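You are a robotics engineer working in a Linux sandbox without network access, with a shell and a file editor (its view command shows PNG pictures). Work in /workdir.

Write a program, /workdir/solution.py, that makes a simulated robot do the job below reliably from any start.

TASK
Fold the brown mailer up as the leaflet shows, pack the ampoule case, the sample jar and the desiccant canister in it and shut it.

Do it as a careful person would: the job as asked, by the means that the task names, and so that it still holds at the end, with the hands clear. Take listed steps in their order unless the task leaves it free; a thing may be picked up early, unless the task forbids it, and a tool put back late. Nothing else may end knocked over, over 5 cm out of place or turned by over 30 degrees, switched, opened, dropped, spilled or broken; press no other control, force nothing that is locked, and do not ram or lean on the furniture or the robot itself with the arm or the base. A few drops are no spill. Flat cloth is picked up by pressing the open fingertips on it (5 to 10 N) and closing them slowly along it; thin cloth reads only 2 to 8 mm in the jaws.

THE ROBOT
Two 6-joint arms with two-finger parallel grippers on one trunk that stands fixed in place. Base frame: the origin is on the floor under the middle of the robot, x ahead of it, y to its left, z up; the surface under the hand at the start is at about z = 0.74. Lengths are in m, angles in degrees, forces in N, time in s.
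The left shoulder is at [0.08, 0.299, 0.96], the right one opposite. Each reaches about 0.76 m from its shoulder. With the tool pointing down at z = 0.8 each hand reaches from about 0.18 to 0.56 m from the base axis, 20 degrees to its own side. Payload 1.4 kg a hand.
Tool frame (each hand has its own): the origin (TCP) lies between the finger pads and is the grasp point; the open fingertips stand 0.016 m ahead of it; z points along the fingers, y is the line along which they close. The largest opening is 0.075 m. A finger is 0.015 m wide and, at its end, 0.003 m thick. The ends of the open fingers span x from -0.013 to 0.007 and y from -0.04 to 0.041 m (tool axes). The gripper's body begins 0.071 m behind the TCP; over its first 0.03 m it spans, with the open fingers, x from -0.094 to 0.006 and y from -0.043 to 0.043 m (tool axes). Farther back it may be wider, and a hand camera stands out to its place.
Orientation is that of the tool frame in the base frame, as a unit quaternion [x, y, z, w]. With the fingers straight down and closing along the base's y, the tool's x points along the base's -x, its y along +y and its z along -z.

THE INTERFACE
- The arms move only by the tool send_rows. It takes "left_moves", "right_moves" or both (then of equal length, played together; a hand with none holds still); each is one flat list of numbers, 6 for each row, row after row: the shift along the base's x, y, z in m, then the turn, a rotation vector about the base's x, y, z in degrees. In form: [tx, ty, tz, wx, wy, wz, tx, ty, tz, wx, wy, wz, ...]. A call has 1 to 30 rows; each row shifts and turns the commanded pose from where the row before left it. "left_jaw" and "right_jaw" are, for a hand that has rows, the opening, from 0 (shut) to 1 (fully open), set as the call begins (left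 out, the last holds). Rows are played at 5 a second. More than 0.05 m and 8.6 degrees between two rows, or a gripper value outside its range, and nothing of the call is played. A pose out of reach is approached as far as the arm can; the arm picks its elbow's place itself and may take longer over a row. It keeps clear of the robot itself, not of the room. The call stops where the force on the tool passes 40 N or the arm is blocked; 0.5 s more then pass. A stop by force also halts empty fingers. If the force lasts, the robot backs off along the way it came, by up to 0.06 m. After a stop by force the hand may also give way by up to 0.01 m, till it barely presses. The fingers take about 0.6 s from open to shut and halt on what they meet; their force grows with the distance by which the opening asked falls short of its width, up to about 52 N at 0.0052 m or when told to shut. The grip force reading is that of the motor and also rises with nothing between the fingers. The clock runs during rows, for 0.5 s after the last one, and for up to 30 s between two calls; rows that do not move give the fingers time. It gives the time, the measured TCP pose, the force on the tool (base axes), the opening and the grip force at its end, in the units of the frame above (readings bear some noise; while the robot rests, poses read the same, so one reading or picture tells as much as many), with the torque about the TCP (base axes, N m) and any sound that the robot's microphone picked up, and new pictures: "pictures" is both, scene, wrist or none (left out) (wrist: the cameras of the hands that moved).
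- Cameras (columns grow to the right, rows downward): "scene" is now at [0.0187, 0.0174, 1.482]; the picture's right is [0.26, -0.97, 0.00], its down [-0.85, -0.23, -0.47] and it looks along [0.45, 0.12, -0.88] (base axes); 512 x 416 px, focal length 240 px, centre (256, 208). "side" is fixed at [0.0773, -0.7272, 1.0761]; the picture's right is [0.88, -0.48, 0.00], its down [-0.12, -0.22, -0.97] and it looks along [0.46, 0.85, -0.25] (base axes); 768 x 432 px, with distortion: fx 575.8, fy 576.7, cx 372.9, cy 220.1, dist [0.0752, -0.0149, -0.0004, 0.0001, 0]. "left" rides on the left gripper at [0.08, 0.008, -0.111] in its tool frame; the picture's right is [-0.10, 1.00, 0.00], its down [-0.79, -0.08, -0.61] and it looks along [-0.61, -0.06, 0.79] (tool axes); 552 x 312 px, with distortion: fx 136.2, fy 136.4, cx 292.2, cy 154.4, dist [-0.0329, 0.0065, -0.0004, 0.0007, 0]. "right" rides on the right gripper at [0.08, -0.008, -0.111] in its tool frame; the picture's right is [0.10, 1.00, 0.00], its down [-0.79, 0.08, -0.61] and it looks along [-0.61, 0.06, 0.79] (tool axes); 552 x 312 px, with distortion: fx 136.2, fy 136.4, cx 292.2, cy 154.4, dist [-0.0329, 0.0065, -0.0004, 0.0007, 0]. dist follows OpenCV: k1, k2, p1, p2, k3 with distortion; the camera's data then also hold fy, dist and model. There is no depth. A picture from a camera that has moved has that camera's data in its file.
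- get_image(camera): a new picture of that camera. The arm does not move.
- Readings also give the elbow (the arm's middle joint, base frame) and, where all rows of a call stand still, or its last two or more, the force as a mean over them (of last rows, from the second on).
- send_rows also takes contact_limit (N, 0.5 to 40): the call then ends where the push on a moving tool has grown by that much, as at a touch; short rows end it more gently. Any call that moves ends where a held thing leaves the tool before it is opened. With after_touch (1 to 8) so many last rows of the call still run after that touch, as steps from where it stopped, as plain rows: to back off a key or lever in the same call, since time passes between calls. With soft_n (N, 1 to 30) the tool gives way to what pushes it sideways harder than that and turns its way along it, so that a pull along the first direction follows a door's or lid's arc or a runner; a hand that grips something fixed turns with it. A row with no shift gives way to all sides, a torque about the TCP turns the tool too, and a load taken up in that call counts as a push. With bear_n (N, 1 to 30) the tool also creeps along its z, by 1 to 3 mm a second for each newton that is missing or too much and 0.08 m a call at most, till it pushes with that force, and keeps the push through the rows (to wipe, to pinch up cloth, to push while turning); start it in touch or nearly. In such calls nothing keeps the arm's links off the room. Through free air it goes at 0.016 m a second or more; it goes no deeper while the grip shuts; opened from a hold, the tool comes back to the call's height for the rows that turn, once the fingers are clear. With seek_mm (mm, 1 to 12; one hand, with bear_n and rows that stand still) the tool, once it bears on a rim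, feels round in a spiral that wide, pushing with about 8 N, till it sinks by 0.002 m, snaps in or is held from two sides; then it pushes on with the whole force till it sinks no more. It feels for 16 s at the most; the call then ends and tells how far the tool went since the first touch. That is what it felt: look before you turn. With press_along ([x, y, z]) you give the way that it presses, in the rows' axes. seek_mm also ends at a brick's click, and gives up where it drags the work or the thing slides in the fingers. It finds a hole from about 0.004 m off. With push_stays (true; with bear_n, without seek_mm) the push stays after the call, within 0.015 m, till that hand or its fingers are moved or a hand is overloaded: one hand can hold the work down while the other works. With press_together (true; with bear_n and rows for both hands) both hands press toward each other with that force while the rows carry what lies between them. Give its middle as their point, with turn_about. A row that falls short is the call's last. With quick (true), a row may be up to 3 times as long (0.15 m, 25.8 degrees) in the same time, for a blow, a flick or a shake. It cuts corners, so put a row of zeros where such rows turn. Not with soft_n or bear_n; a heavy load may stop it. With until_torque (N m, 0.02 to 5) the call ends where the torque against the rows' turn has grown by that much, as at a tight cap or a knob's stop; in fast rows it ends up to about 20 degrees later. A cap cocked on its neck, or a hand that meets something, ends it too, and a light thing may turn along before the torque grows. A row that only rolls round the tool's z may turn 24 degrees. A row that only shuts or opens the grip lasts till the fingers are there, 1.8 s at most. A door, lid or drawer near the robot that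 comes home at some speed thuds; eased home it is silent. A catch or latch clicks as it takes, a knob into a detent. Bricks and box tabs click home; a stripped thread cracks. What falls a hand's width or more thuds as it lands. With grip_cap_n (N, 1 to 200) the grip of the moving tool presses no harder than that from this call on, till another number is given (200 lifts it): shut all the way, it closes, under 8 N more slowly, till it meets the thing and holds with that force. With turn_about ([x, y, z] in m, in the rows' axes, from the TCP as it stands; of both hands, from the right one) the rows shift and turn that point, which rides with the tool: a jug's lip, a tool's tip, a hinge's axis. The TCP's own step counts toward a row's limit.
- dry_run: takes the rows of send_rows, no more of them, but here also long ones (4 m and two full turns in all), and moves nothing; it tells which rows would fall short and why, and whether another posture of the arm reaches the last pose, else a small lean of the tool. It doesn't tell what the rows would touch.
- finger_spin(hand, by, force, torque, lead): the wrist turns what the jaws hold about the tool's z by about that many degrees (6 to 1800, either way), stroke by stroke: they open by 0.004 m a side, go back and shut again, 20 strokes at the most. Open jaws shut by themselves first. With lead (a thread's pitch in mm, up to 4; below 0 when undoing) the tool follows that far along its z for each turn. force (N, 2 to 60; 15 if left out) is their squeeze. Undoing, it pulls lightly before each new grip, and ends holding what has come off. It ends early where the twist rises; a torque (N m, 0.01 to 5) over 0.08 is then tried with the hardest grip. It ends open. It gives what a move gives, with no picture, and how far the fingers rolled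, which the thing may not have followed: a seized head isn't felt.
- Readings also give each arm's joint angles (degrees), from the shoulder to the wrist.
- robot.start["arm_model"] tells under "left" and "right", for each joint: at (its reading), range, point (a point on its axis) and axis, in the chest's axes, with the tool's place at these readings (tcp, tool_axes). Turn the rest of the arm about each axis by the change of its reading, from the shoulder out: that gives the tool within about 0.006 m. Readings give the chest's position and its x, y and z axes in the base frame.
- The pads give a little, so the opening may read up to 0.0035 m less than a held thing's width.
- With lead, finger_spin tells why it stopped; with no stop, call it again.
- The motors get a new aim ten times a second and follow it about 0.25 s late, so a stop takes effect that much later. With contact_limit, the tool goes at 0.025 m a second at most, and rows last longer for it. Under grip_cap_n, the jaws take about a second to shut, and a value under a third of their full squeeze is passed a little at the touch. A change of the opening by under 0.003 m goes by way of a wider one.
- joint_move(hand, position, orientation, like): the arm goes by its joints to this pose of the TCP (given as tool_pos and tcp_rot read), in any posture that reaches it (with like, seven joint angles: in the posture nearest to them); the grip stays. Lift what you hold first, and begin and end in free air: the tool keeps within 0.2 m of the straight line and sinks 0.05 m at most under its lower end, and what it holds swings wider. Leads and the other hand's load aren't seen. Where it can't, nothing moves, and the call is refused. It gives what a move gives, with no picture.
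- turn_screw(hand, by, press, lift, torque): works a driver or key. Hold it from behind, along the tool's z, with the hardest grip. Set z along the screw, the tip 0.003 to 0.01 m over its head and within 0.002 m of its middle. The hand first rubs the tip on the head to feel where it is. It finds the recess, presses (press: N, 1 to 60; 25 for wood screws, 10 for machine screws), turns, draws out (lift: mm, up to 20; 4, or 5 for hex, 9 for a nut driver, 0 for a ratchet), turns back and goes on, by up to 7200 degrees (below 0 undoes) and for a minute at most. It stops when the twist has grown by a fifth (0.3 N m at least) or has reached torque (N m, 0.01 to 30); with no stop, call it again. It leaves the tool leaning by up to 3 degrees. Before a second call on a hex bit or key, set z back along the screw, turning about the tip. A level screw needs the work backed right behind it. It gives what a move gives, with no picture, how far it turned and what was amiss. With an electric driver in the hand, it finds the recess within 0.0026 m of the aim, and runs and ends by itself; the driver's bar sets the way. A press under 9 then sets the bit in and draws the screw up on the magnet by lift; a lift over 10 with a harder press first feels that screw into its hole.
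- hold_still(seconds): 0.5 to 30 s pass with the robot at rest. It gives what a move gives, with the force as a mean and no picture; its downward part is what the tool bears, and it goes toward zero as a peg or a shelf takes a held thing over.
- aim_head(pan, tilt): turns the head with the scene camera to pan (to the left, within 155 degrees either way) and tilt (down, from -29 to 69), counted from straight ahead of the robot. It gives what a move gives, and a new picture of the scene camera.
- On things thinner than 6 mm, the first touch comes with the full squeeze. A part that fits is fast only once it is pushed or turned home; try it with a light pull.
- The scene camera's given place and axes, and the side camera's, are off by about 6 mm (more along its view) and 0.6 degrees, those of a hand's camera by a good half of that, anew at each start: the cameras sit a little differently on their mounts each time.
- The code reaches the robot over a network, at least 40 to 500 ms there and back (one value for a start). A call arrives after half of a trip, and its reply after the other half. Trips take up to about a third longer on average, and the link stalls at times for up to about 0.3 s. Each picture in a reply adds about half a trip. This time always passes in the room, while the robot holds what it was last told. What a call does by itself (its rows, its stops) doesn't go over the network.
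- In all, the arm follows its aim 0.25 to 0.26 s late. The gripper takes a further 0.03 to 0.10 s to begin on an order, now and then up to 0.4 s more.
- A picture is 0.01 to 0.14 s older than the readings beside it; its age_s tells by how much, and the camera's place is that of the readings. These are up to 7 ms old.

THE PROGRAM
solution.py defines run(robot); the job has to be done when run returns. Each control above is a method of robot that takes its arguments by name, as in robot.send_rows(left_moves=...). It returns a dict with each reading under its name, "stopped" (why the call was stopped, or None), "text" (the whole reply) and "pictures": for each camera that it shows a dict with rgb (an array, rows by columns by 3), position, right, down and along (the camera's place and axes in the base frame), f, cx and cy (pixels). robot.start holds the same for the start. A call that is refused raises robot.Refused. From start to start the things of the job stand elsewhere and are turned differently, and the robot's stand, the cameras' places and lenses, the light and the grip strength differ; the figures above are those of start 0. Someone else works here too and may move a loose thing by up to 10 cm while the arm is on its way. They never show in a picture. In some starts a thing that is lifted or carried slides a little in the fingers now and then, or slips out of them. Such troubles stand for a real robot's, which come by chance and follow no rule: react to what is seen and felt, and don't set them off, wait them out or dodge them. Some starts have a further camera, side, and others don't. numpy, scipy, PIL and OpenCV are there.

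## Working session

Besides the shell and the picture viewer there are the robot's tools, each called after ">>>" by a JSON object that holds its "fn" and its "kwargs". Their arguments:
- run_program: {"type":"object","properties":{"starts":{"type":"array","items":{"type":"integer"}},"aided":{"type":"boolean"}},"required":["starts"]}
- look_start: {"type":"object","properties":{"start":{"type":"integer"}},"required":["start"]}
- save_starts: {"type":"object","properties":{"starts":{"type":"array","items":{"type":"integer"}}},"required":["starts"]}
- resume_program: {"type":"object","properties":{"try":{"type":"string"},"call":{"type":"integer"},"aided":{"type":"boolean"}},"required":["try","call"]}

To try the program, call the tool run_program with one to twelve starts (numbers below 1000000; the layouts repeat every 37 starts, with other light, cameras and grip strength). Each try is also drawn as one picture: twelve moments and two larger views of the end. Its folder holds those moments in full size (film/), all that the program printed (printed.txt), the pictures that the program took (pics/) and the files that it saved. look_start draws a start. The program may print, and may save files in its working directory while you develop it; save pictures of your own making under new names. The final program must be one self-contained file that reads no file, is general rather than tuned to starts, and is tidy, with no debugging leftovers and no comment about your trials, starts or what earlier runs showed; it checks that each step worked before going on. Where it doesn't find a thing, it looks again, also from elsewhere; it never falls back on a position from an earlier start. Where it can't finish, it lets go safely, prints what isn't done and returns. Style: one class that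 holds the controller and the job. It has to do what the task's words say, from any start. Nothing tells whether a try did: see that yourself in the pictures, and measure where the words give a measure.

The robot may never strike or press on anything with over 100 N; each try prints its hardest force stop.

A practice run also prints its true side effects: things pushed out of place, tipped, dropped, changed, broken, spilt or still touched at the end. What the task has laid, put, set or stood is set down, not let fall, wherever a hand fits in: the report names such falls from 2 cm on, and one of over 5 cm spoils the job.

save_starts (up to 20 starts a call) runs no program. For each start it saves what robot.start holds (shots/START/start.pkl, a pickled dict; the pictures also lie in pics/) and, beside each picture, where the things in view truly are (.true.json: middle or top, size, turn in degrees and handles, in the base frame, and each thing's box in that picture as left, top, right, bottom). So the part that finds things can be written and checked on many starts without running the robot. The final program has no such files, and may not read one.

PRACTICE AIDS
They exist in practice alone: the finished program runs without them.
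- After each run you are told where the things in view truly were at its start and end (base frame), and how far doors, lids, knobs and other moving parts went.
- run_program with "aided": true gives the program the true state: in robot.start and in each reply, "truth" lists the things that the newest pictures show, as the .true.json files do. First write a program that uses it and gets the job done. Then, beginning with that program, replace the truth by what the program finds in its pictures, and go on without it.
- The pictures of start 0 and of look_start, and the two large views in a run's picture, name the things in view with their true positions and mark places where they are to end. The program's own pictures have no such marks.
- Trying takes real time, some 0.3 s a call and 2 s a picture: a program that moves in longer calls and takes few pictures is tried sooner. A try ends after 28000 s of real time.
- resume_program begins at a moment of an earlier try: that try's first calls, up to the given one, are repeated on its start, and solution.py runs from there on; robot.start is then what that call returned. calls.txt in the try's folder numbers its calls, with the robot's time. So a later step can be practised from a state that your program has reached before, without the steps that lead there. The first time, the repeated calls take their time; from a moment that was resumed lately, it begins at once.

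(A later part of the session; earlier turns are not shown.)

```bash
cd /workdir; cat core.py
```

```text
"""Fold a roll-end mailer, pack it and shut it.  Lengths are in mm, angles in degrees, forces in N."""
import re

import cv2
import numpy as np
from scipy.ndimage import gaussian_filter, map_coordinates
from scipy.spatial.transform import Rotation

inv, norm = np.linalg.inv, np.linalg.norm

# ---------------------------------------------------------------- geometry


def rot(vector):
    return cv2.Rodrigues(np.radians(np.asarray(vector, float)))[0]


def rotvec(matrix):
    return Rotation.from_matrix(matrix[:3, :3]).as_rotvec(degrees=True)


def pose(position=(0, 0, 0), matrix=np.eye(3)):
    out = np.eye(4)
    out[:3, :3], out[:3, 3] = matrix, position
    return out


def nudge(six):
    return pose(six[:3], rot(six[3:]))


def about(point, vector):
    matrix = rot(vector)
    return pose(point - matrix @ point, matrix)


def apply(frame, points):
    return np.asarray(points, float) @ frame[:3, :3].T + frame[:3, 3]


def blend(a, b, t):
    return pose(a[:3, 3] + t * (b[:3, 3] - a[:3, 3]), rot(t * rotvec(b @ inv(a))) @ a[:3, :3])


def wrap(angle):
    return (angle + 180) % 360 - 180


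def cosd(angle):
    return np.cos(np.radians(angle))


def sind(angle):
    return np.sin(np.radians(angle))


def atand(y, x):
    return np.degrees(np.arctan2(y, x))


def attitude(heading, pitch=0, lean=0):
    """Hand whose camera looks along heading; pitch swings its tip ahead, lean swings it to the left."""
    return rot((0, 0, heading)) @ rot((lean, 0, 0)) @ rot((0, 180 - pitch, 0))


def project(picture, points):
    """Pixels of points given in the camera's frame."""
    depth = np.maximum(points[..., 2], 1e-3)
    a, b = points[..., 0] / depth, points[..., 1] / depth
    if 'dist' in picture:
        k1, k2, p1, p2, k3 = picture['dist']
        r = np.minimum(a * a + b * b, 8)
        s = 1 + r * (k1 + r * (k2 + r * k3))
        a, b = a * s + 2 * p1 * a * b + p2 * (r + 2 * a * a), b * s + p1 * (r + 2 * b * b) + 2 * p2 * a * b
    return np.stack([picture['f'] * a + picture['cx'], picture.get('fy', picture['f']) * b + picture['cy']], -1)


def sample(image, pixels, outside=np.nan):
    return map_coordinates(image, [pixels[..., 1], pixels[..., 0]], order=1, cval=outside)


# ---------------------------------------------------------------- the arms

HANDS = ('left', 'right')
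SIDE, OTHER = {'left': 1, 'right': -1}, {'left': 'right', 'right': 'left'}
TABLE = 740.0
TIP = pose((1, -0.7, 16))                                     # middle of the fingertips in the tool frame
UPPER, FORE, FORE_BEND = 264.0, np.hypot(245, 60), atand(60, 245)
STIFFNESS = np.radians([80, 70, 80, 16, 16, 10]) * 1000       # N mm per degree
FRICTION = np.array([0.3, 0.72, 0.52, 0.48, 0.52, 0.45])      # degrees by which each joint trails
FLEX = 0.09                                                   # give of the links, as a share of the joints'
LOWEST, HIGHEST = np.array([-148, -88, 2, -88, 2, -118]), np.array([173, 118, 175, 88, 178, 118])
# A finger's outline as its camera sees it: height along the tool, thickness, slanted edge.
FINGER = np.array([[12, 6, 0, -6, -12, -20, -28, -36, -44],
                   [3.22, 4.19, 5.25, 6.31, 7.55, 10.74, 14.08, 17.43, 20.77],
                   [-7.28, -12.69, -17.86, -21.71, -25.56, -30.65, -35.86, -41.87, -47.39]]).T
# Points on the outline of the shut fingers, from their tips.
SHUT = np.array([(x, s * np.interp(-z, -FINGER[:, 0], FINGER[:, 1]), z - 16) for z in range(16, -45, -2) for s in (1, -1)
                 for x in (5, np.interp(-z, -FINGER[:, 0], FINGER[:, 2]) - 1)])


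def forward(hand, angles):
    """Tool pose, and a point on and the direction of each joint's axis."""
    s = SIDE[hand]
    points = np.array([[60, 300 * s, 920], [80, 300 * s, 960], [80, 300 * s, 1224], [325, 300 * s, 1284],
                       [399, 300 * s, 1284], [399, 300 * s, 1284]], float)
    axes = np.array([[0, 0, -s], [0, 1, 0], [0, 1, 0], [0, 1, 0], [0, 0, s], [-s, 0, 0]], float)
    frame = np.eye(4)
    for i, angle in enumerate(angles - np.array([0, 0, 90, 0, 90, 0])):
        step = about(points[i], axes[i] * angle)
        points[i], axes[i] = apply(frame, points[i]), frame[:3, :3] @ axes[i]
        frame = frame @ step
    return frame @ pose((565.4, 300 * s, 1240), rot((0, 90, 0))), points, axes


def inverse(hand, tool):
    """Joint angles for a tool pose, and how much reach is left."""
    s, x, z = SIDE[hand], tool[:3, 0], tool[:3, 2]
    wrist = tool[:3, 3] - 166.4 * z - 44 * x - (60, 300 * s, 960)
    azimuth = atand(wrist[1], wrist[0])
    out, across = np.array([cosd(azimuth), sind(azimuth), 0]), np.array([-sind(azimuth), cosd(azimuth), 0])
    link = z - across * (z @ across)
    link /= norm(link)
    down = np.cross(across, link)
    r, h = (wrist - 74 * link) @ out - 20, (wrist - 74 * link)[2]
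    span = min(np.hypot(r, h), UPPER + FORE - 1e-3)
    rise = atand(h, r) + np.degrees(np.arccos(np.clip((UPPER ** 2 + span ** 2 - FORE ** 2) / (2 * UPPER * span), -1, 1)))
    q2 = 90 - rise
    q3 = 90 + FORE_BEND - q2 - atand(h - UPPER * sind(rise), r - UPPER * cosd(rise))
    q4 = wrap(90 - atand(link[2], link @ out) - q2 - q3)
    q5 = 90 + s * np.degrees(np.arcsin(z @ across))
    q6 = -s * atand(np.cross(down, x) @ z, down @ x)
    return np.array([-s * azimuth, q2, q3, q4, q5, q6]), UPPER + FORE - np.hypot(r, h)


# ---------------------------------------------------------------- the mailer
# Its frame: origin under the middle of the floor, u along its length, v toward the lid, z up.

CARD = 3.0
SPRING = 1.15                                                 # N mm that each mm of a crease bears


def make_panels():
    """name: (parent, point on its crease, crease direction, anticlockwise outline) in the flat blank."""
    def both(half):
        return half + [(-u, v) for u, v in half[::-1] if u]

    panels = {'floor': (None, None, None, both([(93.3, -54), (93.3, 54)])),
              'front': ('floor', (0, -54), (-1, 0), both([(0, -101.5), (7, -104.4), (10, -111.3), (90, -111.3), (90, -54)])),
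              'back': ('floor', (0, 54), (1, 0), both([(90, 54), (90, 112.2)])),
              'lid': ('back', (0, 112.2), (1, 0), both([(82, 112.2), (82, 216.8)])),
              'tuck': ('lid', (0, 216.8), (1, 0), both([(77, 216.8), (77, 250), (72, 262.5), (59, 268)]))}
    ear = [(90, 56.5), (135, 57), (138, 60), (138, 94), (118, 108.5), (90, 109.5)]
    wing = [(82, 113), (96, 118), (110, 130), (121, 146), (130, 165), (130, 193), (82, 209)]
    inner = [(158, -51), (213.5, -48.5), (213.5, -38), (216.5, -36), (216.5, -20), (213.5, -18)]
    for hand, s in (('left', -1), ('right', 1)):
        for name, parent, outline in (
                ('front ear', 'front', [(u, -v) for u, v in ear[:1] + ear[:0:-1]]), ('back ear', 'back', ear),
                ('wing', 'lid', wing), ('outer', 'floor', [(93.3, -56), (151.3, -54.5), (151.3, 54.5), (93.3, 56)]),
                ('rim', hand + ' outer', [(151.3, -51.5), (158, -51), (158, 51), (151.3, 51.5)]),
                ('inner', hand + ' rim', inner + [(u, -v) for u, v in inner[::-1]])):
            panels[hand + ' ' + name] = (parent, (s * outline[0][0], 0), (0, -s), [(s * u, v) for u, v in outline[::s]])
    return panels


PANELS = make_panels()
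NAMES = list(PANELS)


def radius_of(name, points):
    """How far points of the flat blank lie from a panel's crease."""
    _, point, (a, b), _ = PANELS[name]
    return (np.asarray(points) - point) @ (-b, a)


LENGTH = {name: np.ptp(np.array(outline)[abs(radius_of(name, outline)) < 0.1] @ axis)
          for name, (parent, _, axis, outline) in PANELS.items() if parent}


def make_blank():
    """A map of which panel lies where, points along the panels' edges, and which creases carry which panel."""
    chart = np.full((800, 900), -1, np.int16)
    edges, carried = [], np.eye(len(NAMES), dtype=bool)
    for k, (parent, _, _, outline) in enumerate(PANELS.values()):
        outline = np.array(outline, float)
        cv2.fillPoly(chart, [np.round((outline + (225, 120)) * 2).astype(np.int32)], k)
        if parent:
            carried[k] |= carried[NAMES.index(parent)]
        for a, b in zip(outline, np.roll(outline, -1, 0)):
            length = norm(b - a)
            along = (b - a) / length
            edges += [[k, *(a + t * along), along[1], -along[0]]
                      for t in np.linspace(2.5, length - 2.5, max(int(length / 5), 1)) if length > 6]
    return chart, np.array(edges), carried


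CHART, EDGES, CARRIED = make_blank()


def panel_frames(box, angles):
    """Where each panel's part of the flat blank has gone."""
    frames = [box]
    for (parent, point, axis, _), angle in zip(list(PANELS.values())[1:], angles):
        frames.append(frames[NAMES.index(parent)] @ about(np.r_[point, CARD / 2], np.r_[axis, 0] * angle))
    return np.array(frames)


def panel_at(points):
    """The number of the panel at each of these points of the flat blank, or -1."""
    cell = np.clip(np.round((points[..., :2] + (225, 120)) * 2), 0, (899, 799)).astype(int)
    return CHART[cell[..., 1], cell[..., 0]]


def hinge_at(point, outward, rising=(0, 0, 1)):
    """A frame on a crease: x runs out along the unfolded panel, y the way it is folded."""
    return pose(point, np.array([outward, rising, np.cross(outward, rising)], float).T)


def around(hinge, angle, radius, matrix, back=0, push=0, grip=0):
    """A waypoint behind a panel at that angle, pushing it on, and toward its crease with grip."""
    frame = hinge @ pose(matrix=rot((0, 0, angle)))
    return apply(frame, (radius, -back, 0)), matrix, frame[:3, :3] @ (-grip, push, 0)


def first_hit(frames, eye, points):
    """For rays from the eye through points: where they first meet card, as a share of the way to the point."""
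    best = np.full(len(points), np.inf)
    for k, frame in enumerate(inv(frames)):
        a, ray = apply(frame, eye), (points - eye) @ frame[:3, :3].T
        t = (CARD / 2 - a[2]) / np.where(abs(ray[:, 2]) < 1e-6, 1e-6, ray[:, 2])
        best = np.where((panel_at(a + t[:, None] * ray) == k) & (t > 0), np.minimum(best, t), best)
    return best


# ---------------------------------------------------------------- what is estimated
# Per arm: joint offsets, base, tool and camera mount; the head camera; one picture's own error; the mailer.

ARM = {'left': slice(0, 24), 'right': slice(24, 48)}
HEAD, SHOT, BOX, CREASES = slice(48, 54), slice(54, 60), slice(60, 63), slice(63, 62 + len(NAMES))
ARM_MEAN = [0, 0.5, 0.8, 0, 0, 0] + [0, 0, 0, 0, -0.9, 0] + [0, 0, -2, 0, 0, 0] + [0] * 6
ARM_SPREAD = [0.4, 0.5, 0.5, 2, 1.6, 1.6] + [10, 3, 3, 0.4, 0.4, 0.4] + [1, 1, 1, 0.3, 0.3, 1] + [2.5, 2.5, 5] + [0.25] * 3
SHOT_SPREAD = [0.7] * 3 + [0.2] * 3


class Setback(Exception):
    """A step did not work."""


class Packer:
    def __init__(self, robot):
        self.robot, self.now = robot, robot.start
        self.x = np.r_[ARM_MEAN, ARM_MEAN, np.zeros(CREASES.stop - 48)]
        self.cov = np.diag(np.r_[ARM_SPREAD, ARM_SPREAD, [5] * 3, [0.5] * 3, SHOT_SPREAD, 8, 8, 2,
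                                 [0.3] * (len(NAMES) - 1)] ** 2)
        self.mount = {h: inv(self.read(h)) @ self.stated(self.now['pictures'][h]) for h in HANDS}
        self.sent, self.aim, self.angles, self.slack = {}, {}, {}, {}
        self.touch = {hand: np.zeros(3) for hand in HANDS}
        for hand in HANDS:
            self.restart(hand)

    # ------------------------------------------------------------ readings and estimates

    def read(self, hand):
        return pose(1000 * np.array(self.now[hand + '_tool_pos']),
                    Rotation.from_quat(self.now[hand + '_tcp_rot']).as_matrix())

    def gap(self, hand):
        return 1000 * self.now[hand + '_finger_gap']

    @staticmethod
    def stated(picture):
        axes = np.array([picture[k] for k in ('right', 'down', 'along')]).T
        return pose(1000 * np.array(picture['position']), Rotation.from_matrix(axes).as_matrix())

    def arm_errors(self, hand, x):
        e, base = x[ARM[hand]], np.array([60, 300 * SIDE[hand], 920])
        return e[:6], pose(e[6:9]) @ about(base, e[9:12]), nudge(e[12:18]), nudge(e[18:])

    def tool(self, hand, angles, x):
        offsets, base, tool, _ = self.arm_errors(hand, x)
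        return base @ forward(hand, angles + offsets)[0] @ tool

    def tip(self, hand):
        """Where the fingertips really are."""
        return self.tool(hand, inverse(hand, self.read(hand))[0] - FLEX * self.strain(hand), self.x) @ TIP

    def strain(self, hand):
        """How far a load holds each joint back from its command."""
        return inverse(hand, self.sent[hand])[0] - self.slack[hand] - inverse(hand, self.read(hand))[0]

    def levers(self, hand, angles):
        tool, points, axes = forward(hand, angles)
        return np.cross(axes, apply(tool @ TIP, self.touch[hand]) - points)

    def effort(self, hand):
        """The force with which the fingertips push, in the mailer's frame."""
        levers = self.levers(hand, inverse(hand, self.read(hand))[0]) / (STIFFNESS * FRICTION)[:, None]
        return np.linalg.lstsq(levers, self.strain(hand) / FRICTION, rcond=None)[0] @ self.box()[:3, :3]

    def where(self, hand, frame=np.eye(4)):
        """The fingertips in a frame that is given in the mailer's."""
        return (inv(self.box() @ frame) @ self.tip(hand))[:3, 3]

    def motor_angles(self, hand, tip):
        offsets, base, tool, _ = self.arm_errors(hand, self.x)
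        angles, reach = inverse(hand, inv(base) @ tip @ inv(tool @ TIP))
        return angles - offsets, reach

    def box(self, x=None):
        px, py, yaw = (self.x if x is None else x)[BOX]
        return pose((px, py, TABLE), rot((0, 0, yaw)))

    def crease(self, name):
        return self.x[CREASES.start + NAMES.index(name) - 1]

    def assume(self, part, mean, spread):
        """Forget what was known of a part of the estimate and start it anew."""
        if isinstance(part, str):
            part = slice(CREASES.start + NAMES.index(part) - 1, CREASES.start + NAMES.index(part))
        self.x[part] = mean
        self.cov[part, :] = self.cov[:, part] = 0
        self.cov[part, part] = np.diag(np.broadcast_to(np.square(spread), self.x[part].shape))

    def loosen(self, shift, turn):
        """The mailer may have moved by about so much."""
        self.cov[BOX, BOX] += np.diag([shift, shift, turn]) ** 2

    # ------------------------------------------------------------ seeing

    def shoot(self, camera):
        """A picture, with the joint readings that go with it."""
        picture = self.now['pictures'].get(camera) or self.robot.get_image(camera=camera)['pictures'][camera]
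        rgb = picture['rgb'].astype(np.float32)
        return dict(picture, name=camera, brown=gaussian_filter(rgb[..., 0] - rgb[..., 1], 0.6),
                    light=gaussian_filter(rgb.mean(2), 0.6),
                    angles=inverse(camera, self.read(camera))[0] if camera in HANDS else None)

    def camera(self, picture, x=None):
< truncated lines 339-354 >
...e_motion(picture, camera, points, along, outward):
        """Pixels of edge points, the edge's normals there, and how a twist moves them along these."""
        back = inv(camera)
        pixels, *moved = [project(picture, apply(back, points + 0.1 * d)) for d in (0, along, outward, *np.eye(3))]
        tangent, out, *shifts = 10 * (np.array(moved) - pixels)
        normal = tangent[:, ::-1] * (1, -1) / (norm(tangent, axis=1)[:, None] + 1e-9)
        normal *= np.sign((normal * out).sum(1))[:, None]
        gain = (np.array(shifts) * normal).sum(2).T
        return pixels, normal, gain, np.c_[gain, np.cross(points, gain)]

    def card_edges(self, picture, x):
        """The mailer's outline as the picture should show it."""
        camera, frames = self.camera(picture, x), panel_frames(self.box(x), x[CREASES])
        eye, panel = camera[:3, 3], EDGES[:, 0].astype(int)
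        u, v, up, origin = frames[panel][:, :3].transpose(2, 0, 1)
        middle = origin + EDGES[:, 1:2] * u + EDGES[:, 2:3] * v + CARD / 2 * up
        outward = EDGES[:, 3:4] * u + EDGES[:, 4:5] * v
        hidden_cut = ((eye - middle) * outward).sum(1) < 0
        points = middle + up * (CARD / 2 * hidden_cut * np.sign(((eye - middle) * up).sum(1)))[:, None]
        pixels, normal, gain, motion = self.edge_motion(picture, camera, points, np.cross(up, outward), outward)
        pixel = gain / ((gain * gain).sum(1)[:, None] + 1e-9)
        seen = (apply(inv(camera), points)[:, 2] > 30) & np.isfinite(sample(picture['light'], pixels))
        keep = np.flatnonzero(seen)
        behind, beside, within = (first_hit(frames, eye, middle[keep] + k * pixel[keep]) for k in (1.5, 4, -2))
        keep = keep[np.isinf(behind) & np.isinf(beside) & np.isfinite(within)]
        parts = (ARM[picture['name']] if picture['name'] in HANDS else HEAD, SHOT)
        twists = self.twists(self.box, x, BOX) - self.twists(lambda y: self.camera(picture, y), x, parts)
        jacobian = motion[keep] @ twists
        for k, (_, point, axis, _) in enumerate(list(PANELS.values())[1:], 1):
            spin = np.radians(frames[k][:3, :2] @ axis)
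            twist = np.r_[np.cross(apply(frames[k], (*point, CARD / 2)), spin), spin]
            jacobian[:, CREASES.start + k - 1] = motion[keep] @ twist * CARRIED[panel[keep], k]
        return pixels[keep], normal[keep], jacobian, panel[keep]

    def finger_edges(self, picture, x):
        """The open fingers' outline as their own camera should show it."""
        hand, half = picture['name'], self.gap(picture['name']) / 2
        z, thick, slant = FINGER.T
        lines = []
        for s in (1, -1):
            for line, out in ((np.c_[6 + 0 * z, s * (half + thick), z], s), (np.c_[slant, s * half + 0 * z, z], -s)):
                lines += [(p, line[-1] - line[0], (0, out, 0)) for p in line]
            lines += [((5, s * (half + 0.8), 16), (0, 1, 0), (0, 0, 1))] * 4
        points, along, outward = np.array(lines, float).transpose(1, 0, 2)

        def mount(y):
            return self.mount[hand] @ nudge(y[ARM[hand]][18:])

        pixels, normal, _, motion = self.edge_motion(picture, mount(x), points + (0, -0.7, 0), along, outward)
        return pixels, normal, -motion @ self.twists(mount, x, np.r_[ARM[hand]][18:]), np.zeros(len(pixels), int)

    @staticmethod
    def edge_offsets(image, light, pixels, normal, reach):
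        """How far out along each normal the image falls most steeply; nan where no edge shows."""
        steps = np.arange(-reach.max() - 1.5, reach.max() + 1.51, 0.25)
        line = pixels[:, None] + steps[None, :, None] * normal[:, None]
        profile, steps = sample(image, line), steps[6:-6]
        fall = np.nan_to_num(profile[:, :-12] - profile[:, 12:])
        if light is not None:
            shade = sample(light, line, 0)
            fall[np.minimum(shade[:, :-12], shade[:, 12:]) < 0.4 * np.nanmedian(shade[:, 0])] = 0
        best = (fall * np.exp(-0.5 * (steps / reach[:, None]) ** 2) * (abs(steps) <= reach[:, None])).argmax(1)
        peak = fall[np.arange(len(best)), best]
        weight = np.clip(fall - 0.6 * peak[:, None], 0, None) * (abs(np.arange(len(steps)) - best[:, None]) < 8)
        return np.where(peak > 12, (weight * steps).sum(1) / (weight.sum(1) + 1e-9), np.nan)

    def fit(self, picture, edges, image, light=None, noise=1.0):
        """Refine the estimate until the edges lie where the picture has them; gives their last offsets."""
        self.assume(SHOT, 0, SHOT_SPREAD)
        prior, x = inv(self.cov), self.x.copy()
        for share in (1, 0.7, 0.45, 0.3, 0.15, 0.05):
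            pixels, normal, jacobian, panel = edges(picture, x)
            if len(pixels) < 10:
                return np.zeros(0), np.zeros(0, int)
            spread = np.sqrt(((jacobian @ self.cov) * jacobian).sum(1))
            reach = np.clip(2 + 2.5 * share * np.minimum(spread, 10), 2.5, None)
            offsets = self.edge_offsets(image, light, pixels, normal, reach)
            found = np.isfinite(offsets)
            a, b, scale = jacobian[found], offsets[found], reach[found] / 4
            step = np.zeros(len(x))
            for width in (3, 2, 1, 1, 1):
                weight = 1 / (1 + ((b - a @ step) / (width * scale)) ** 2) / noise ** 2
                information = prior + a.T @ (a * weight[:, None])
                step = np.linalg.solve(information, a.T @ (weight * b) - prior @ (x - self.x))
            x += step
        self.x, self.cov = x, inv(information)
        self.cov = (self.cov + self.cov.T) / 2
        return offsets - jacobian @ step, panel

    def fit_card(self, picture):
        return self.fit(picture, self.card_edges, picture['brown'], picture['light'])

    def fit_fingers(self, picture):
        return self.fit(picture, self.finger_edges, -picture['light'], noise=0.5)

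    # ------------------------------------------------------------ moving

    def restart(self, hand):
        """Take the hand's present place as the one it was sent to."""
        self.sent[hand] = self.read(hand)
        self.angles[hand], self.slack[hand] = inverse(hand, self.sent[hand])[0], np.zeros(6)
        self.aim[hand] = (self.tip(hand), np.zeros(3))

    def at(self, point, matrix, force=(0, 0, 0)):
        """A waypoint given in the mailer's frame: fingertips there, pushing with that force."""
        box = self.box()
        return box @ pose(point, matrix), box[:3, :3] @ force

    def command(self, hand, tip, force):
        """The pose to send so that the soft, sticky joints bring the fingertips there and push with that force."""
        angles = self.motor_angles(hand, tip)[0]
        angles = angles + (1 + FLEX) * self.levers(hand, angles) @ force / STIFFNESS
        self.slack[hand] = np.clip(self.slack[hand] + 3 * (angles - self.angles[hand]), -FRICTION, FRICTION)
        self.angles[hand] = angles
        return forward(hand, angles + self.slack[hand])[0]

    def route(self, hand, waypoints, step):
        """The waypoints with enough others between them for one row each."""
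        path, (a, pull) = [], self.aim[hand]
        for b, push in waypoints:
            count = int(max(norm(b[:3, 3] - a[:3, 3]) / step, norm(rotvec(b @ inv(a))) / 6.5, norm(push - pull) / 5) + 0.99)
            path += [(blend(a, b, t), pull + t * (push - pull)) for t in np.linspace(0, 1, max(count, 1) + 1)[1:]]
            a, pull = b, push
        return path

    def plan_rows(self, routes, rest, braced):
        """The rows for these routes, each with the number of its waypoint; a braced hand pushes against the other."""
        rows = []
        for i in range(max(map(len, routes.values())) + rest):
            goals = {}
            for hand, route in routes.items():
                self.aim[hand] = route[min(i, len(route) - 1)]
                goals[hand] = self.command(hand, *self.aim[hand])
                if braced:
                    tip, press = self.aim[braced]
                    goals[braced] = self.command(braced, tip, press - self.aim[hand][1] * (0.5, 0.5, 0))
            steps = {h: np.r_[(goal - self.sent[h])[:3, 3] / 1000, rotvec(goal @ inv(self.sent[h]))]
                     for h, goal in goals.items()}
            parts = 1 + int(max(max(norm(s[:3]) / 0.049, norm(s[3:]) / 8.5) for s in steps.values()))
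            rows += parts * [(i, {h: s / parts for h, s in steps.items()})]
            self.sent.update(goals)
        return rows

    def move(self, paths, step=35, jaws=None, rest=0, braced=None, pictures='none', again=2, **options):
        """Take one or both hands through their waypoints; gives why they stopped early, or None."""
        routes = {hand: self.route(hand, waypoints, step) for hand, waypoints in paths.items()}
        rows = self.plan_rows(routes, rest, braced)
        for first in range(0, len(rows), 30):
            call = {h + '_moves': [float(v) for _, row in rows[first:first + 30] for v in row[h]] for h in rows[0][1]}
            call.update({h + '_jaw': gap / 75 for h, gap in (jaws or {}).items()}, **options)
            self.now = self.robot.send_rows(pictures=pictures if first + 30 >= len(rows) else 'none', **call)
            reason = self.now['stopped']
            if reason:
                holding = {h: [(tip, 0.9 * push)] for h, (tip, push) in self.aim.items() if h not in paths and push.any()}
                for hand in HANDS:
                    self.restart(hand)
                if holding and again:
                    self.move(holding, again=0)
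                row = re.search(r'row (\d+)', reason)
                if again and row and ('left the tool' in reason or any(f'({h} hand)' in reason for h in holding)):
                    done = rows[min(first + int(row[1]) - 1, len(rows) - 1)][0]
                    rest_of = {h: route[min(done, len(route) - 1):] for h, route in routes.items()}
                    return self.move(rest_of, step, jaws, rest, braced, pictures, again - 1, **options)
                return reason
            if 'out of reach' in self.now['text']:
                for hand in paths:
                    self.restart(hand)
                return 'out of reach'
        return None

    def go(self, hand, waypoints, step=35, jaw=None, **options):
        return self.move({hand: [self.at(*w) for w in waypoints]}, step, None if jaw is None else {hand: jaw}, **options)

    def reaches(self, hand, tip, spare=12):
        angles, reach = self.motor_angles(hand, tip)
        ends = apply(tip, [(0, 0, 0), (88, 0, -137), (-95, 0, -100), (-45, 0, -200)])
        return (reach > spare and (angles > LOWEST + 4).all() and (angles < HIGHEST - 4).all()
                and ((ends[:, 0] > 215) | (ends[:, 2] > 875)).all())

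    def travel(self, hand, tip, jaw=None, **options):
        """Go there by the joints, so that the wrist turns the way that it can."""
        a, b = self.motor_angles(hand, self.aim[hand][0])[0], self.motor_angles(hand, tip)[0]
        shares = np.linspace(0, 1, int(abs(b - a).max() / 25) + 2)[1:]
        path = [self.tool(hand, a + t * (b - a), self.x) @ TIP for t in shares]
        for t, way in zip(shares, path):
            way[:3, 3] = blend(self.aim[hand][0], tip, t)[:3, 3]
        return self.move({hand: [(way, np.zeros(3)) for way in path]}, 45, None if jaw is None else {hand: jaw}, **options)

    # ------------------------------------------------------------ folding

    def frame(self, name, **changes):
        """A panel's frame in the mailer's, with some creases at other angles than now."""
        return panel_frames(np.eye(4), [changes.get(n, self.crease(n)) for n in NAMES[1:]])[NAMES.index(name)]

    @staticmethod
    def standoff(name, spot, matrix):
        """How far behind a spot of a panel the tips of shut fingers are when the fingers touch it."""
        outline = SHUT @ matrix.T
        over = panel_at(outline + (*spot[:2], 0)) == NAMES.index(name)
        over[:4] = True
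        return outline[over, 2].max()

    def behind(self, name, angle, spot, matrix, push=0):
        """A waypoint with the shut fingers at that spot of a panel's outside, when it is folded by that angle."""
        frame = self.frame(name, **{name: angle})
        return apply(frame, (*spot, -self.standoff(name, spot, frame[:3, :3].T @ matrix))), matrix, push * frame[:3, 2]

    def felt(self, hand, name, angle):
        """The angle, near the given one, at which a panel lies against the fingers, and the spot that they touch."""
        for _ in range(4):
            tip = inv(self.box() @ self.frame(name, **{name: angle})) @ self.tip(hand)
            angle += atand(tip[2, 3] + self.standoff(name, tip[:2, 3], tip[:3, :3]), radius_of(name, tip[:2, 3]))
        return angle, tip[:2, 3]

    def bend(self, hand, name, angle, goal, spot, matrix, stride=25, extra=0):
        """Push a panel round its crease in strides, each with the force that the last one showed to be needed."""
        needed = SPRING * LENGTH[name] / radius_of(name, spot)
        for _ in range(int((goal - angle) / stride) + 5):
            aim = min(angle + stride, goal + 2)
            self.go(hand, [self.behind(name, a, spot, matrix, needed + extra) for a in np.linspace(angle, aim, 4)[1:]],
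                    step=15, braced=OTHER[hand])
            angle, reached = self.felt(hand, name, aim)
            push = self.effort(hand) @ self.frame(name, **{name: angle})[:3, 2]
            extra = np.clip(push - needed, -1.5, 12)
            self.note('bend', int(aim), int(angle), reached.astype(int), push)
            if angle > goal - 3:
                break
        return angle

    def polar(self, hand, hinge, back=0):
        """Angle and radius round a crease of the card that the fingertips stand so far behind."""
        x, y, _ = self.where(hand, hinge)
        radius = np.sqrt(max(x * x + y * y - back * back, 1))
        return (atand(y, x) + atand(back, radius) + 90) % 360 - 90, radius

    def swing(self, hand, hinge, radius, goal, matrix, length, back=4, grip=0, stride=22, slip=14, extra=0):
        """Push a panel round its crease in strides, each with the force that the last one showed to be needed."""
        def needed(angle):
            return SPRING * length * min(angle / 12, 1) / radius

        angle = self.polar(hand, hinge, back)[0]
        for _ in range(int((goal - angle) / stride) + 5):
            aim = min(angle + stride, goal + 2)
            self.go(hand, [around(hinge, a, radius, matrix, back, needed(a) + extra, grip)
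                           for a in np.linspace(max(angle, 0), aim, 4)[1:]], step=15, braced=OTHER[hand])
            angle, reached = self.polar(hand, hinge, back)
            extra = np.clip(self.effort(hand) @ hinge[:3, :3] @ (-sind(angle), cosd(angle), 0) - needed(angle), -1.5, 12)
            self.note('swing', hand, aim, angle, reached, extra, needed(angle))
            if abs(reached - radius) > slip:
                return False
            if angle > goal - 3:
                return True
        return False
```

>>> {"fn": "resume_program", "kwargs": {"try": "051_start36", "call": 146, "aided": true}}

```text
start 36: the program ran to its end; ended at 370 s after 32 calls; force stops 1, the hardest at 40 N; side effects: sample box left inner is still touched; picture: runs/054_start36/film.png
truly, at the start (base frame, m): brown mailer middle [0.416, 0.098, 0.741], turned -179.0 degrees; ampoule case middle [0.468, -0.249, 0.749], turned -117.0 degrees; brown mailer inside top [0.416, 0.094, 0.743], turned -179.0 degrees; sample jar middle [0.409, 0.336, 0.752], turned 157.0 degrees; desiccant canister middle [0.53, 0.244, 0.748], turned 15.0 degrees; brown mailer right lid wing middle [0.314, -0.068, 0.741], turned to 0.0 degrees (shut 90.0, open 0.0); brown mailer lid middle [0.417, -0.067, 0.741], turned to -0.0 degrees (shut 90.0, open 0.0); brown mailer tuck flap middle [0.418, -0.144, 0.741], turned to -0.0 degrees (shut 90.0, open 0.0); brown mailer right back ear middle [0.303, 0.015, 0.741], turned to 0.0 degrees (shut 90.0, open 0.0); brown mailer back wall middle [0.416, 0.015, 0.741], turned to -0.0 degrees (shut 90.0, open 0.0); brown mailer right front ear middle [0.301, 0.178, 0.741], turned to -0.0 degrees (shut 90.0, open 0.0); brown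 mailer right outer wall middle [0.293, 0.097, 0.741], turned to -0.0 degrees (shut 90.0, open 0.0); brown mailer right wall top middle [0.261, 0.096, 0.741], turned to -0.0 degrees (shut 90.0, open 0.0); brown mailer right inner wall middle [0.229, 0.096, 0.741], turned to -0.0 degrees (shut 90.0, open 0.0); brown mailer left lid wing middle [0.52, -0.066, 0.741], turned to 0.0 degrees (shut 90.0, open 0.0); brown mailer front wall middle [0.415, 0.18, 0.741], turned to 0.0 degrees (shut 90.0, open 0.0)
truly, at the end (base frame, m): brown mailer middle [0.436, -0.023, 0.741], turned -86.0 degrees; ampoule case middle [0.468, -0.244, 0.749], turned -116.0 degrees; brown mailer inside top [0.44, -0.023, 0.743], turned -86.0 degrees; sample jar middle [0.406, 0.341, 0.752], turned 157.0 degrees; desiccant canister middle [0.419, 0.311, 0.748], turned -123.0 degrees; brown mailer left inner wall middle [0.43, 0.067, 0.799], turned to 70.4 degrees (shut 90.0, open 0.0); brown mailer left back ear middle [0.465, 0.057, 0.77], turned to 119.3 degrees (shut 90.0, open 0.0); brown mailer left wall top middle [0.428, 0.097, 0.795], turned to 48.5 degrees (shut 90.0, open 0.0); brown mailer left outer wall middle [0.429, 0.084, 0.767], turned to 60.8 degrees (shut 90.0, open 0.0); brown mailer left front ear middle [0.4, 0.063, 0.769], turned to 93.8 degrees (shut 90.0, open 0.0); brown mailer front wall middle [0.383, -0.027, 0.77], turned to 91.3 degrees (shut 90.0, open 0.0); brown mailer left lid wing middle [0.525, 0.086, 0.834], turned to -1.5 degrees (shut 90.0, open 0.0); brown mailer back wall middle [0.491, -0.02, 0.771], turned to 88.1 degrees (shut 90.0, open 0.0); brown mailer lid middle [0.531, -0.017, 0.834], turned to -47.2 degrees (shut 90.0, open 0.0); brown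 mailer right front ear middle [0.412, -0.116, 0.769], turned to 87.6 degrees (shut 90.0, open 0.0); brown mailer right back ear middle [0.473, -0.113, 0.77], turned to 84.7 degrees (shut 90.0, open 0.0)
truly, parts that move: brown mailer right lid wing turns from 90 (shut) to 0 (open) degrees: 0 at the start, 0 to 0 on the way, -0 at the end; brown mailer lid turns from 90 (shut) to 0 (open) degrees: -0 at the start, -47.3 to -0 on the way, -47.2 at the end; brown mailer tuck flap turns from 90 (shut) to 0 (open) degrees: -0 at the start, -0 to -0 on the way, -0 at the end; brown mailer right back ear turns from 90 (shut) to 0 (open) degrees: 0 at the start, 0 to 84.7 on the way, 84.7 at the end; brown mailer back wall turns from 90 (shut) to 0 (open) degrees: -0 at the start, -0 to 89.7 on the way, 88.1 at the end; brown mailer right front ear turns from 90 (shut) to 0 (open) degrees: -0 at the start, -0 to 87.6 on the way, 87.6 at the end; brown mailer right outer wall turns from 90 (shut) to 0 (open) degrees: -0 at the start, -0 to 25.4 on the way, 24.1 at the end; brown mailer right wall top turns from 90 (shut) to 0 (open) degrees: -0 at the start, -0 to 0.1 on the way, 0 at the end
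```

```bash
cd /workdir; sed -n 336,357p core.py; cat dev.py
```

```text
                    angles=inverse(camera, self.read(camera))[0] if camera in HANDS else None)

    def camera(self, picture, x=None):
        x, name = self.x if x is None else x, picture['name']
        if name not in HANDS:
            return self.stated(picture) @ nudge(x[HEAD]) @ nudge(x[SHOT])
        return (self.tool(name, picture['angles'], x) @ TIP @ nudge(x[SHOT]) @ inv(TIP)
                @ self.mount[name] @ nudge(x[ARM[name]][18:]))

    def twists(self, frame_of, x, parts):
        """How a frame moves with each number of the estimate."""
        out, back = np.zeros((6, len(x))), inv(frame_of(x))
        for i in np.r_[parts]:
            step = frame_of(x + 0.01 * np.eye(len(x))[i]) @ back
            out[:, i] = 100 * np.r_[step[:3, 3], step[2, 1], step[0, 2], step[1, 0]]
        return out

    @staticmethod
    def edge_motion(picture, camera, points, along, outward):
        """Pixels of edge points, the edge's normals there, and how a twist moves them along these."""
        back = inv(camera)
        pixels, *moved = [project(picture, apply(back, points + 0.1 * d)) for d in (0, along, outward, *np.eye(3))]
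import os,pickle,numpy as np,cv2,traceback,copy
from core import *
import core
np.set_printoptions(precision=1,suppress=True,linewidth=220)
TN={'front wall':'front','back wall':'back','lid':'lid','tuck flap':'tuck'}
for h in HANDS: TN.update({h+' front ear':h+' front ear',h+' back ear':h+' back ear',h+' lid wing':h+' wing',h+' outer wall':h+' outer',h+' wall top':h+' rim',h+' inner wall':h+' inner'})
I=lambda v:','.join('%d'%round(a) for a in v)
def short(n): w=n.split(); return n if len(w)==1 else w[0][0].upper()+(''.join(a[0] for a in w[1:]) if len(w)>2 else w[1][:3])
def truth_of(r):
    A={};B=None
    for t in r.get('truth',[]):
        if t['name']=='brown mailer': B=np.array([t['centre'][0]*1e3,t['centre'][1]*1e3,t['yaw'],t['tilt']])
        elif 'now' in t and t['name'][13:] in TN: A[TN[t['name'][13:]]]=t['now']
    for t in r.get('truth',[]):
        w=t['name'].split()[-2:]
        if w[1]=='ear' and w[0] not in A and B is not None:
            a=np.array(t['axis'])*np.sign(t['axis'][2]); A[w[0]]=atand(a[2],(a@rot((0,0,B[2])))[1]*(1 if w[0]=='back' else -1))
    return B,A
def overlay(P,pic,k=2,edges=True):
    im=cv2.resize(np.ascontiguousarray(pic['rgb'][...,::-1]),None,fx=k,fy=k,interpolation=cv2.INTER_CUBIC)
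    if edges:
        for p in P.card_edges(pic,P.x)[0]: cv2.circle(im,tuple(np.round((p+0.5)*k-0.5).astype(int).tolist()),1,(255,0,255),-1)
    return im
class Tap:
    """logs every call"""
    def __init__(s,r,n=0): s.r=r; s.start=r.start; s.log=[]; s.n=n; s.Refused=getattr(r,'Refused',Exception); s.truth=r.start
    def __getattr__(s,name):
        def f(**k):
            r=getattr(s.r,name)(**k); s.log.append((name,k,r)); s.n+=name!='dry_run'
            if r.get('truth'): s.truth=r
            return r
        return f
class Dev(Packer):
    strict=True; keys=(); peek=False
    def __init__(s,robot,state=None):
        if state: s.robot=Tap(robot); s.now=robot.start; s.touch={h:np.zeros(3) for h in HANDS}
        else: super().__init__(Tap(robot))
        s.mock=getattr(robot,'mock',None) is True; s.f=open('out.txt','w'); s.shots=[]; s.data=[]; s.true={}
        if state:
            d=pickle.load(open(state,'rb')); s.robot.n=d.pop('n'); last=d.pop('last'); s.__dict__.update(d)
            for h in HANDS:
                new=s.read(h); s.now=last; old=s.read(h); s.now=robot.start
                if norm((new-old)[:3,3])>2:
                    dq=inverse(h,new)[0]-inverse(h,old)[0]; s.sent[h]=forward(h,inverse(h,s.sent[h])[0]+dq)[0]; s.angles[h]=s.angles[h]+dq; s.aim[h]=(s.tip(h),s.aim[h][1]); s.say('RESYNC',h,I((new-old)[:3,3]))
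    def resync(s,h,say=False):
        if s.mock: return
        old=s.sent[h]; s.sent[h]=forward(h,inverse(h,s.read(h))[0]+s.slack[h])[0]; (say or norm((s.sent[h]-old)[:3,3])>6) and s.say('resync',h,I((s.sent[h]-old)[:3,3]))
    def save(s,name):
        if s.mock: return
        d={k:v for k,v in s.__dict__.items() if k not in('robot','now','f','shots','data','mock')}
        name=os.path.basename(os.getcwd())[:3]+name; pickle.dump(dict(d,n=s.robot.n,last={k:v for k,v in s.now.items() if k!='pictures'}),open('/workdir/st/%s.pkl'%name,'wb')); s.say('SAVED',name,'call',s.robot.n)
    def say(s,*a): print(*a,file=s.f,flush=True)
    def tr(s):
        B,A=truth_of(s.robot.truth); s.true.update(A)
        A={short(k):'%.0f'%(round(v)+0) for k,v in sorted(A.items())}; A['M']='' if B is None else '%d,%d,%d/%d'%tuple(B); last=s.__dict__.setdefault('shown',{})
        out=' '.join(k+'='+v for k,v in A.items() if last.get(k,'0')!=v); last.update(A); return out+''.join(' ?'+short(k) for k in s.keys if short(k) not in A)
    def cheat(s,box=False,angles=True):
        if s.mock: return
        B,A=truth_of(s.robot.truth); s.true.update(A)
        if box and B is not None: s.assume(BOX,B[:3],[1,1,.5])
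        if angles:
            for k,v in s.true.items(): s.assume(k,v,0.5 if k in A else 5)
    def move(s,paths,step=35,jaws=None,rest=0,*a,tag=None,**o):
        if a: s.say('  RESUMED')
        elif tag and s.peek: o.setdefault('pictures',s.peek)
        why=super().move(paths,step,jaws,rest,*a,**o)
        if tag or why:
            for h in paths:
                B=inv(s.box()); t=(B@s.tip(h))[:3,3]; snd=[l for l in s.now['text'].split('\n') if any(w in l for w in('heard','short','reach','meet'))]
                s.say(s.robot.n,tag,h[0].upper(),I(t),'e',I(t-(B@paths[h][-1][0])[:3,3]),'F',I(s.effort(h)),*(['g%.1f'%s.gap(h)] if s.gap(h)>.3 else []),s.tr(),(why or '')[:150],*[l[:170] for l in snd])
        if why and s.strict and not a: raise Setback(why)
        return why
    def note(s,*a):
        hs=[h for h in a if isinstance(h,str) and h in HANDS]
        s.say(s.robot.n,*[('%.1f'%v if isinstance(v,(float,np.floating)) else v) for v in a],*(['F',s.effort(hs[0]),'o',s.where(OTHER[hs[0]])] if hs else []),s.tr(),*s.sounds())
    def sounds(s): return [l for l in s.now['text'].split('\n') if any(w in l for w in('heard','short','reach','meet'))]
    def both(s,l,r,step=35,jaws=None,**o): return s.move({'left':[s.at(*p) for p in l],'right':[s.at(*p) for p in r]},step,jaws,**o)
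    def see(s,*cams,show=False,fingers=False,cheat=True):
        if s.mock: return
        for c in cams:
            p=s.shoot(c)
            if cheat: s.cheat()
            s.data.append(dict(pic={k:v for k,v in p.items() if k not in('brown','light')},x=s.x.copy(),cov=s.cov.copy(),mount=s.mount,true=dict(s.true),B=truth_of(s.robot.truth)[0],n=s.robot.n))
            if fingers and c in HANDS: s.fit_fingers(p)
            r,_=s.fit_card(p); s.say('  see',c,len(r),(abs(np.nan_to_num(r,nan=9))<1).sum(),I(s.x[BOX]))
            if show: s.add(overlay(s,p,2)[:560,150:959] if c in HANDS else overlay(s,p))
    def add(s,im):
        im=cv2.resize(im,(520,360),interpolation=cv2.INTER_AREA if im.shape[0]>360 else cv2.INTER_CUBIC); cv2.putText(im,str(s.robot.n),(4,18),0,0.6,(0,0,255),2); s.shots.append(im)
    def snap(s,cam='side',at=(0,0,30),half=(130,90)):
        if s.mock: return
        c=s.robot.get_image(camera=cam)['pictures'][cam]; im=np.ascontiguousarray(c['rgb'][...,::-1])
        if cam in HANDS: return s.add(im[:250,110:470])
        u,v=project(c,apply(inv(s.stated(c))@s.box(),at)); s.add(cv2.getRectSubPix(im,(2*half[0],2*half[1]),(float(u),float(v))))
    def done(s):
        pickle.dump(s.robot.log,open('log.pkl','wb')); pickle.dump(s.data,open('data.pkl','wb'))
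        S=s.shots or [np.zeros((10,10,3),np.uint8)]; S=S+[S[0]*0]*(-len(S)%3); im=np.vstack([np.hstack(S[i:i+3]) for i in range(0,len(S),3)])
        cv2.imwrite('/workdir/v/last.png',im); cv2.imwrite('shots.png',im)
        s.f.close(); open('/workdir/v/last.txt','w').write(open('out.txt').read())
def low(p,R,g,F=(0,0,0)):
    y=R[:,1]*np.sign(R[2,1]); return (np.array(p)+y*g/2,R,F)
```

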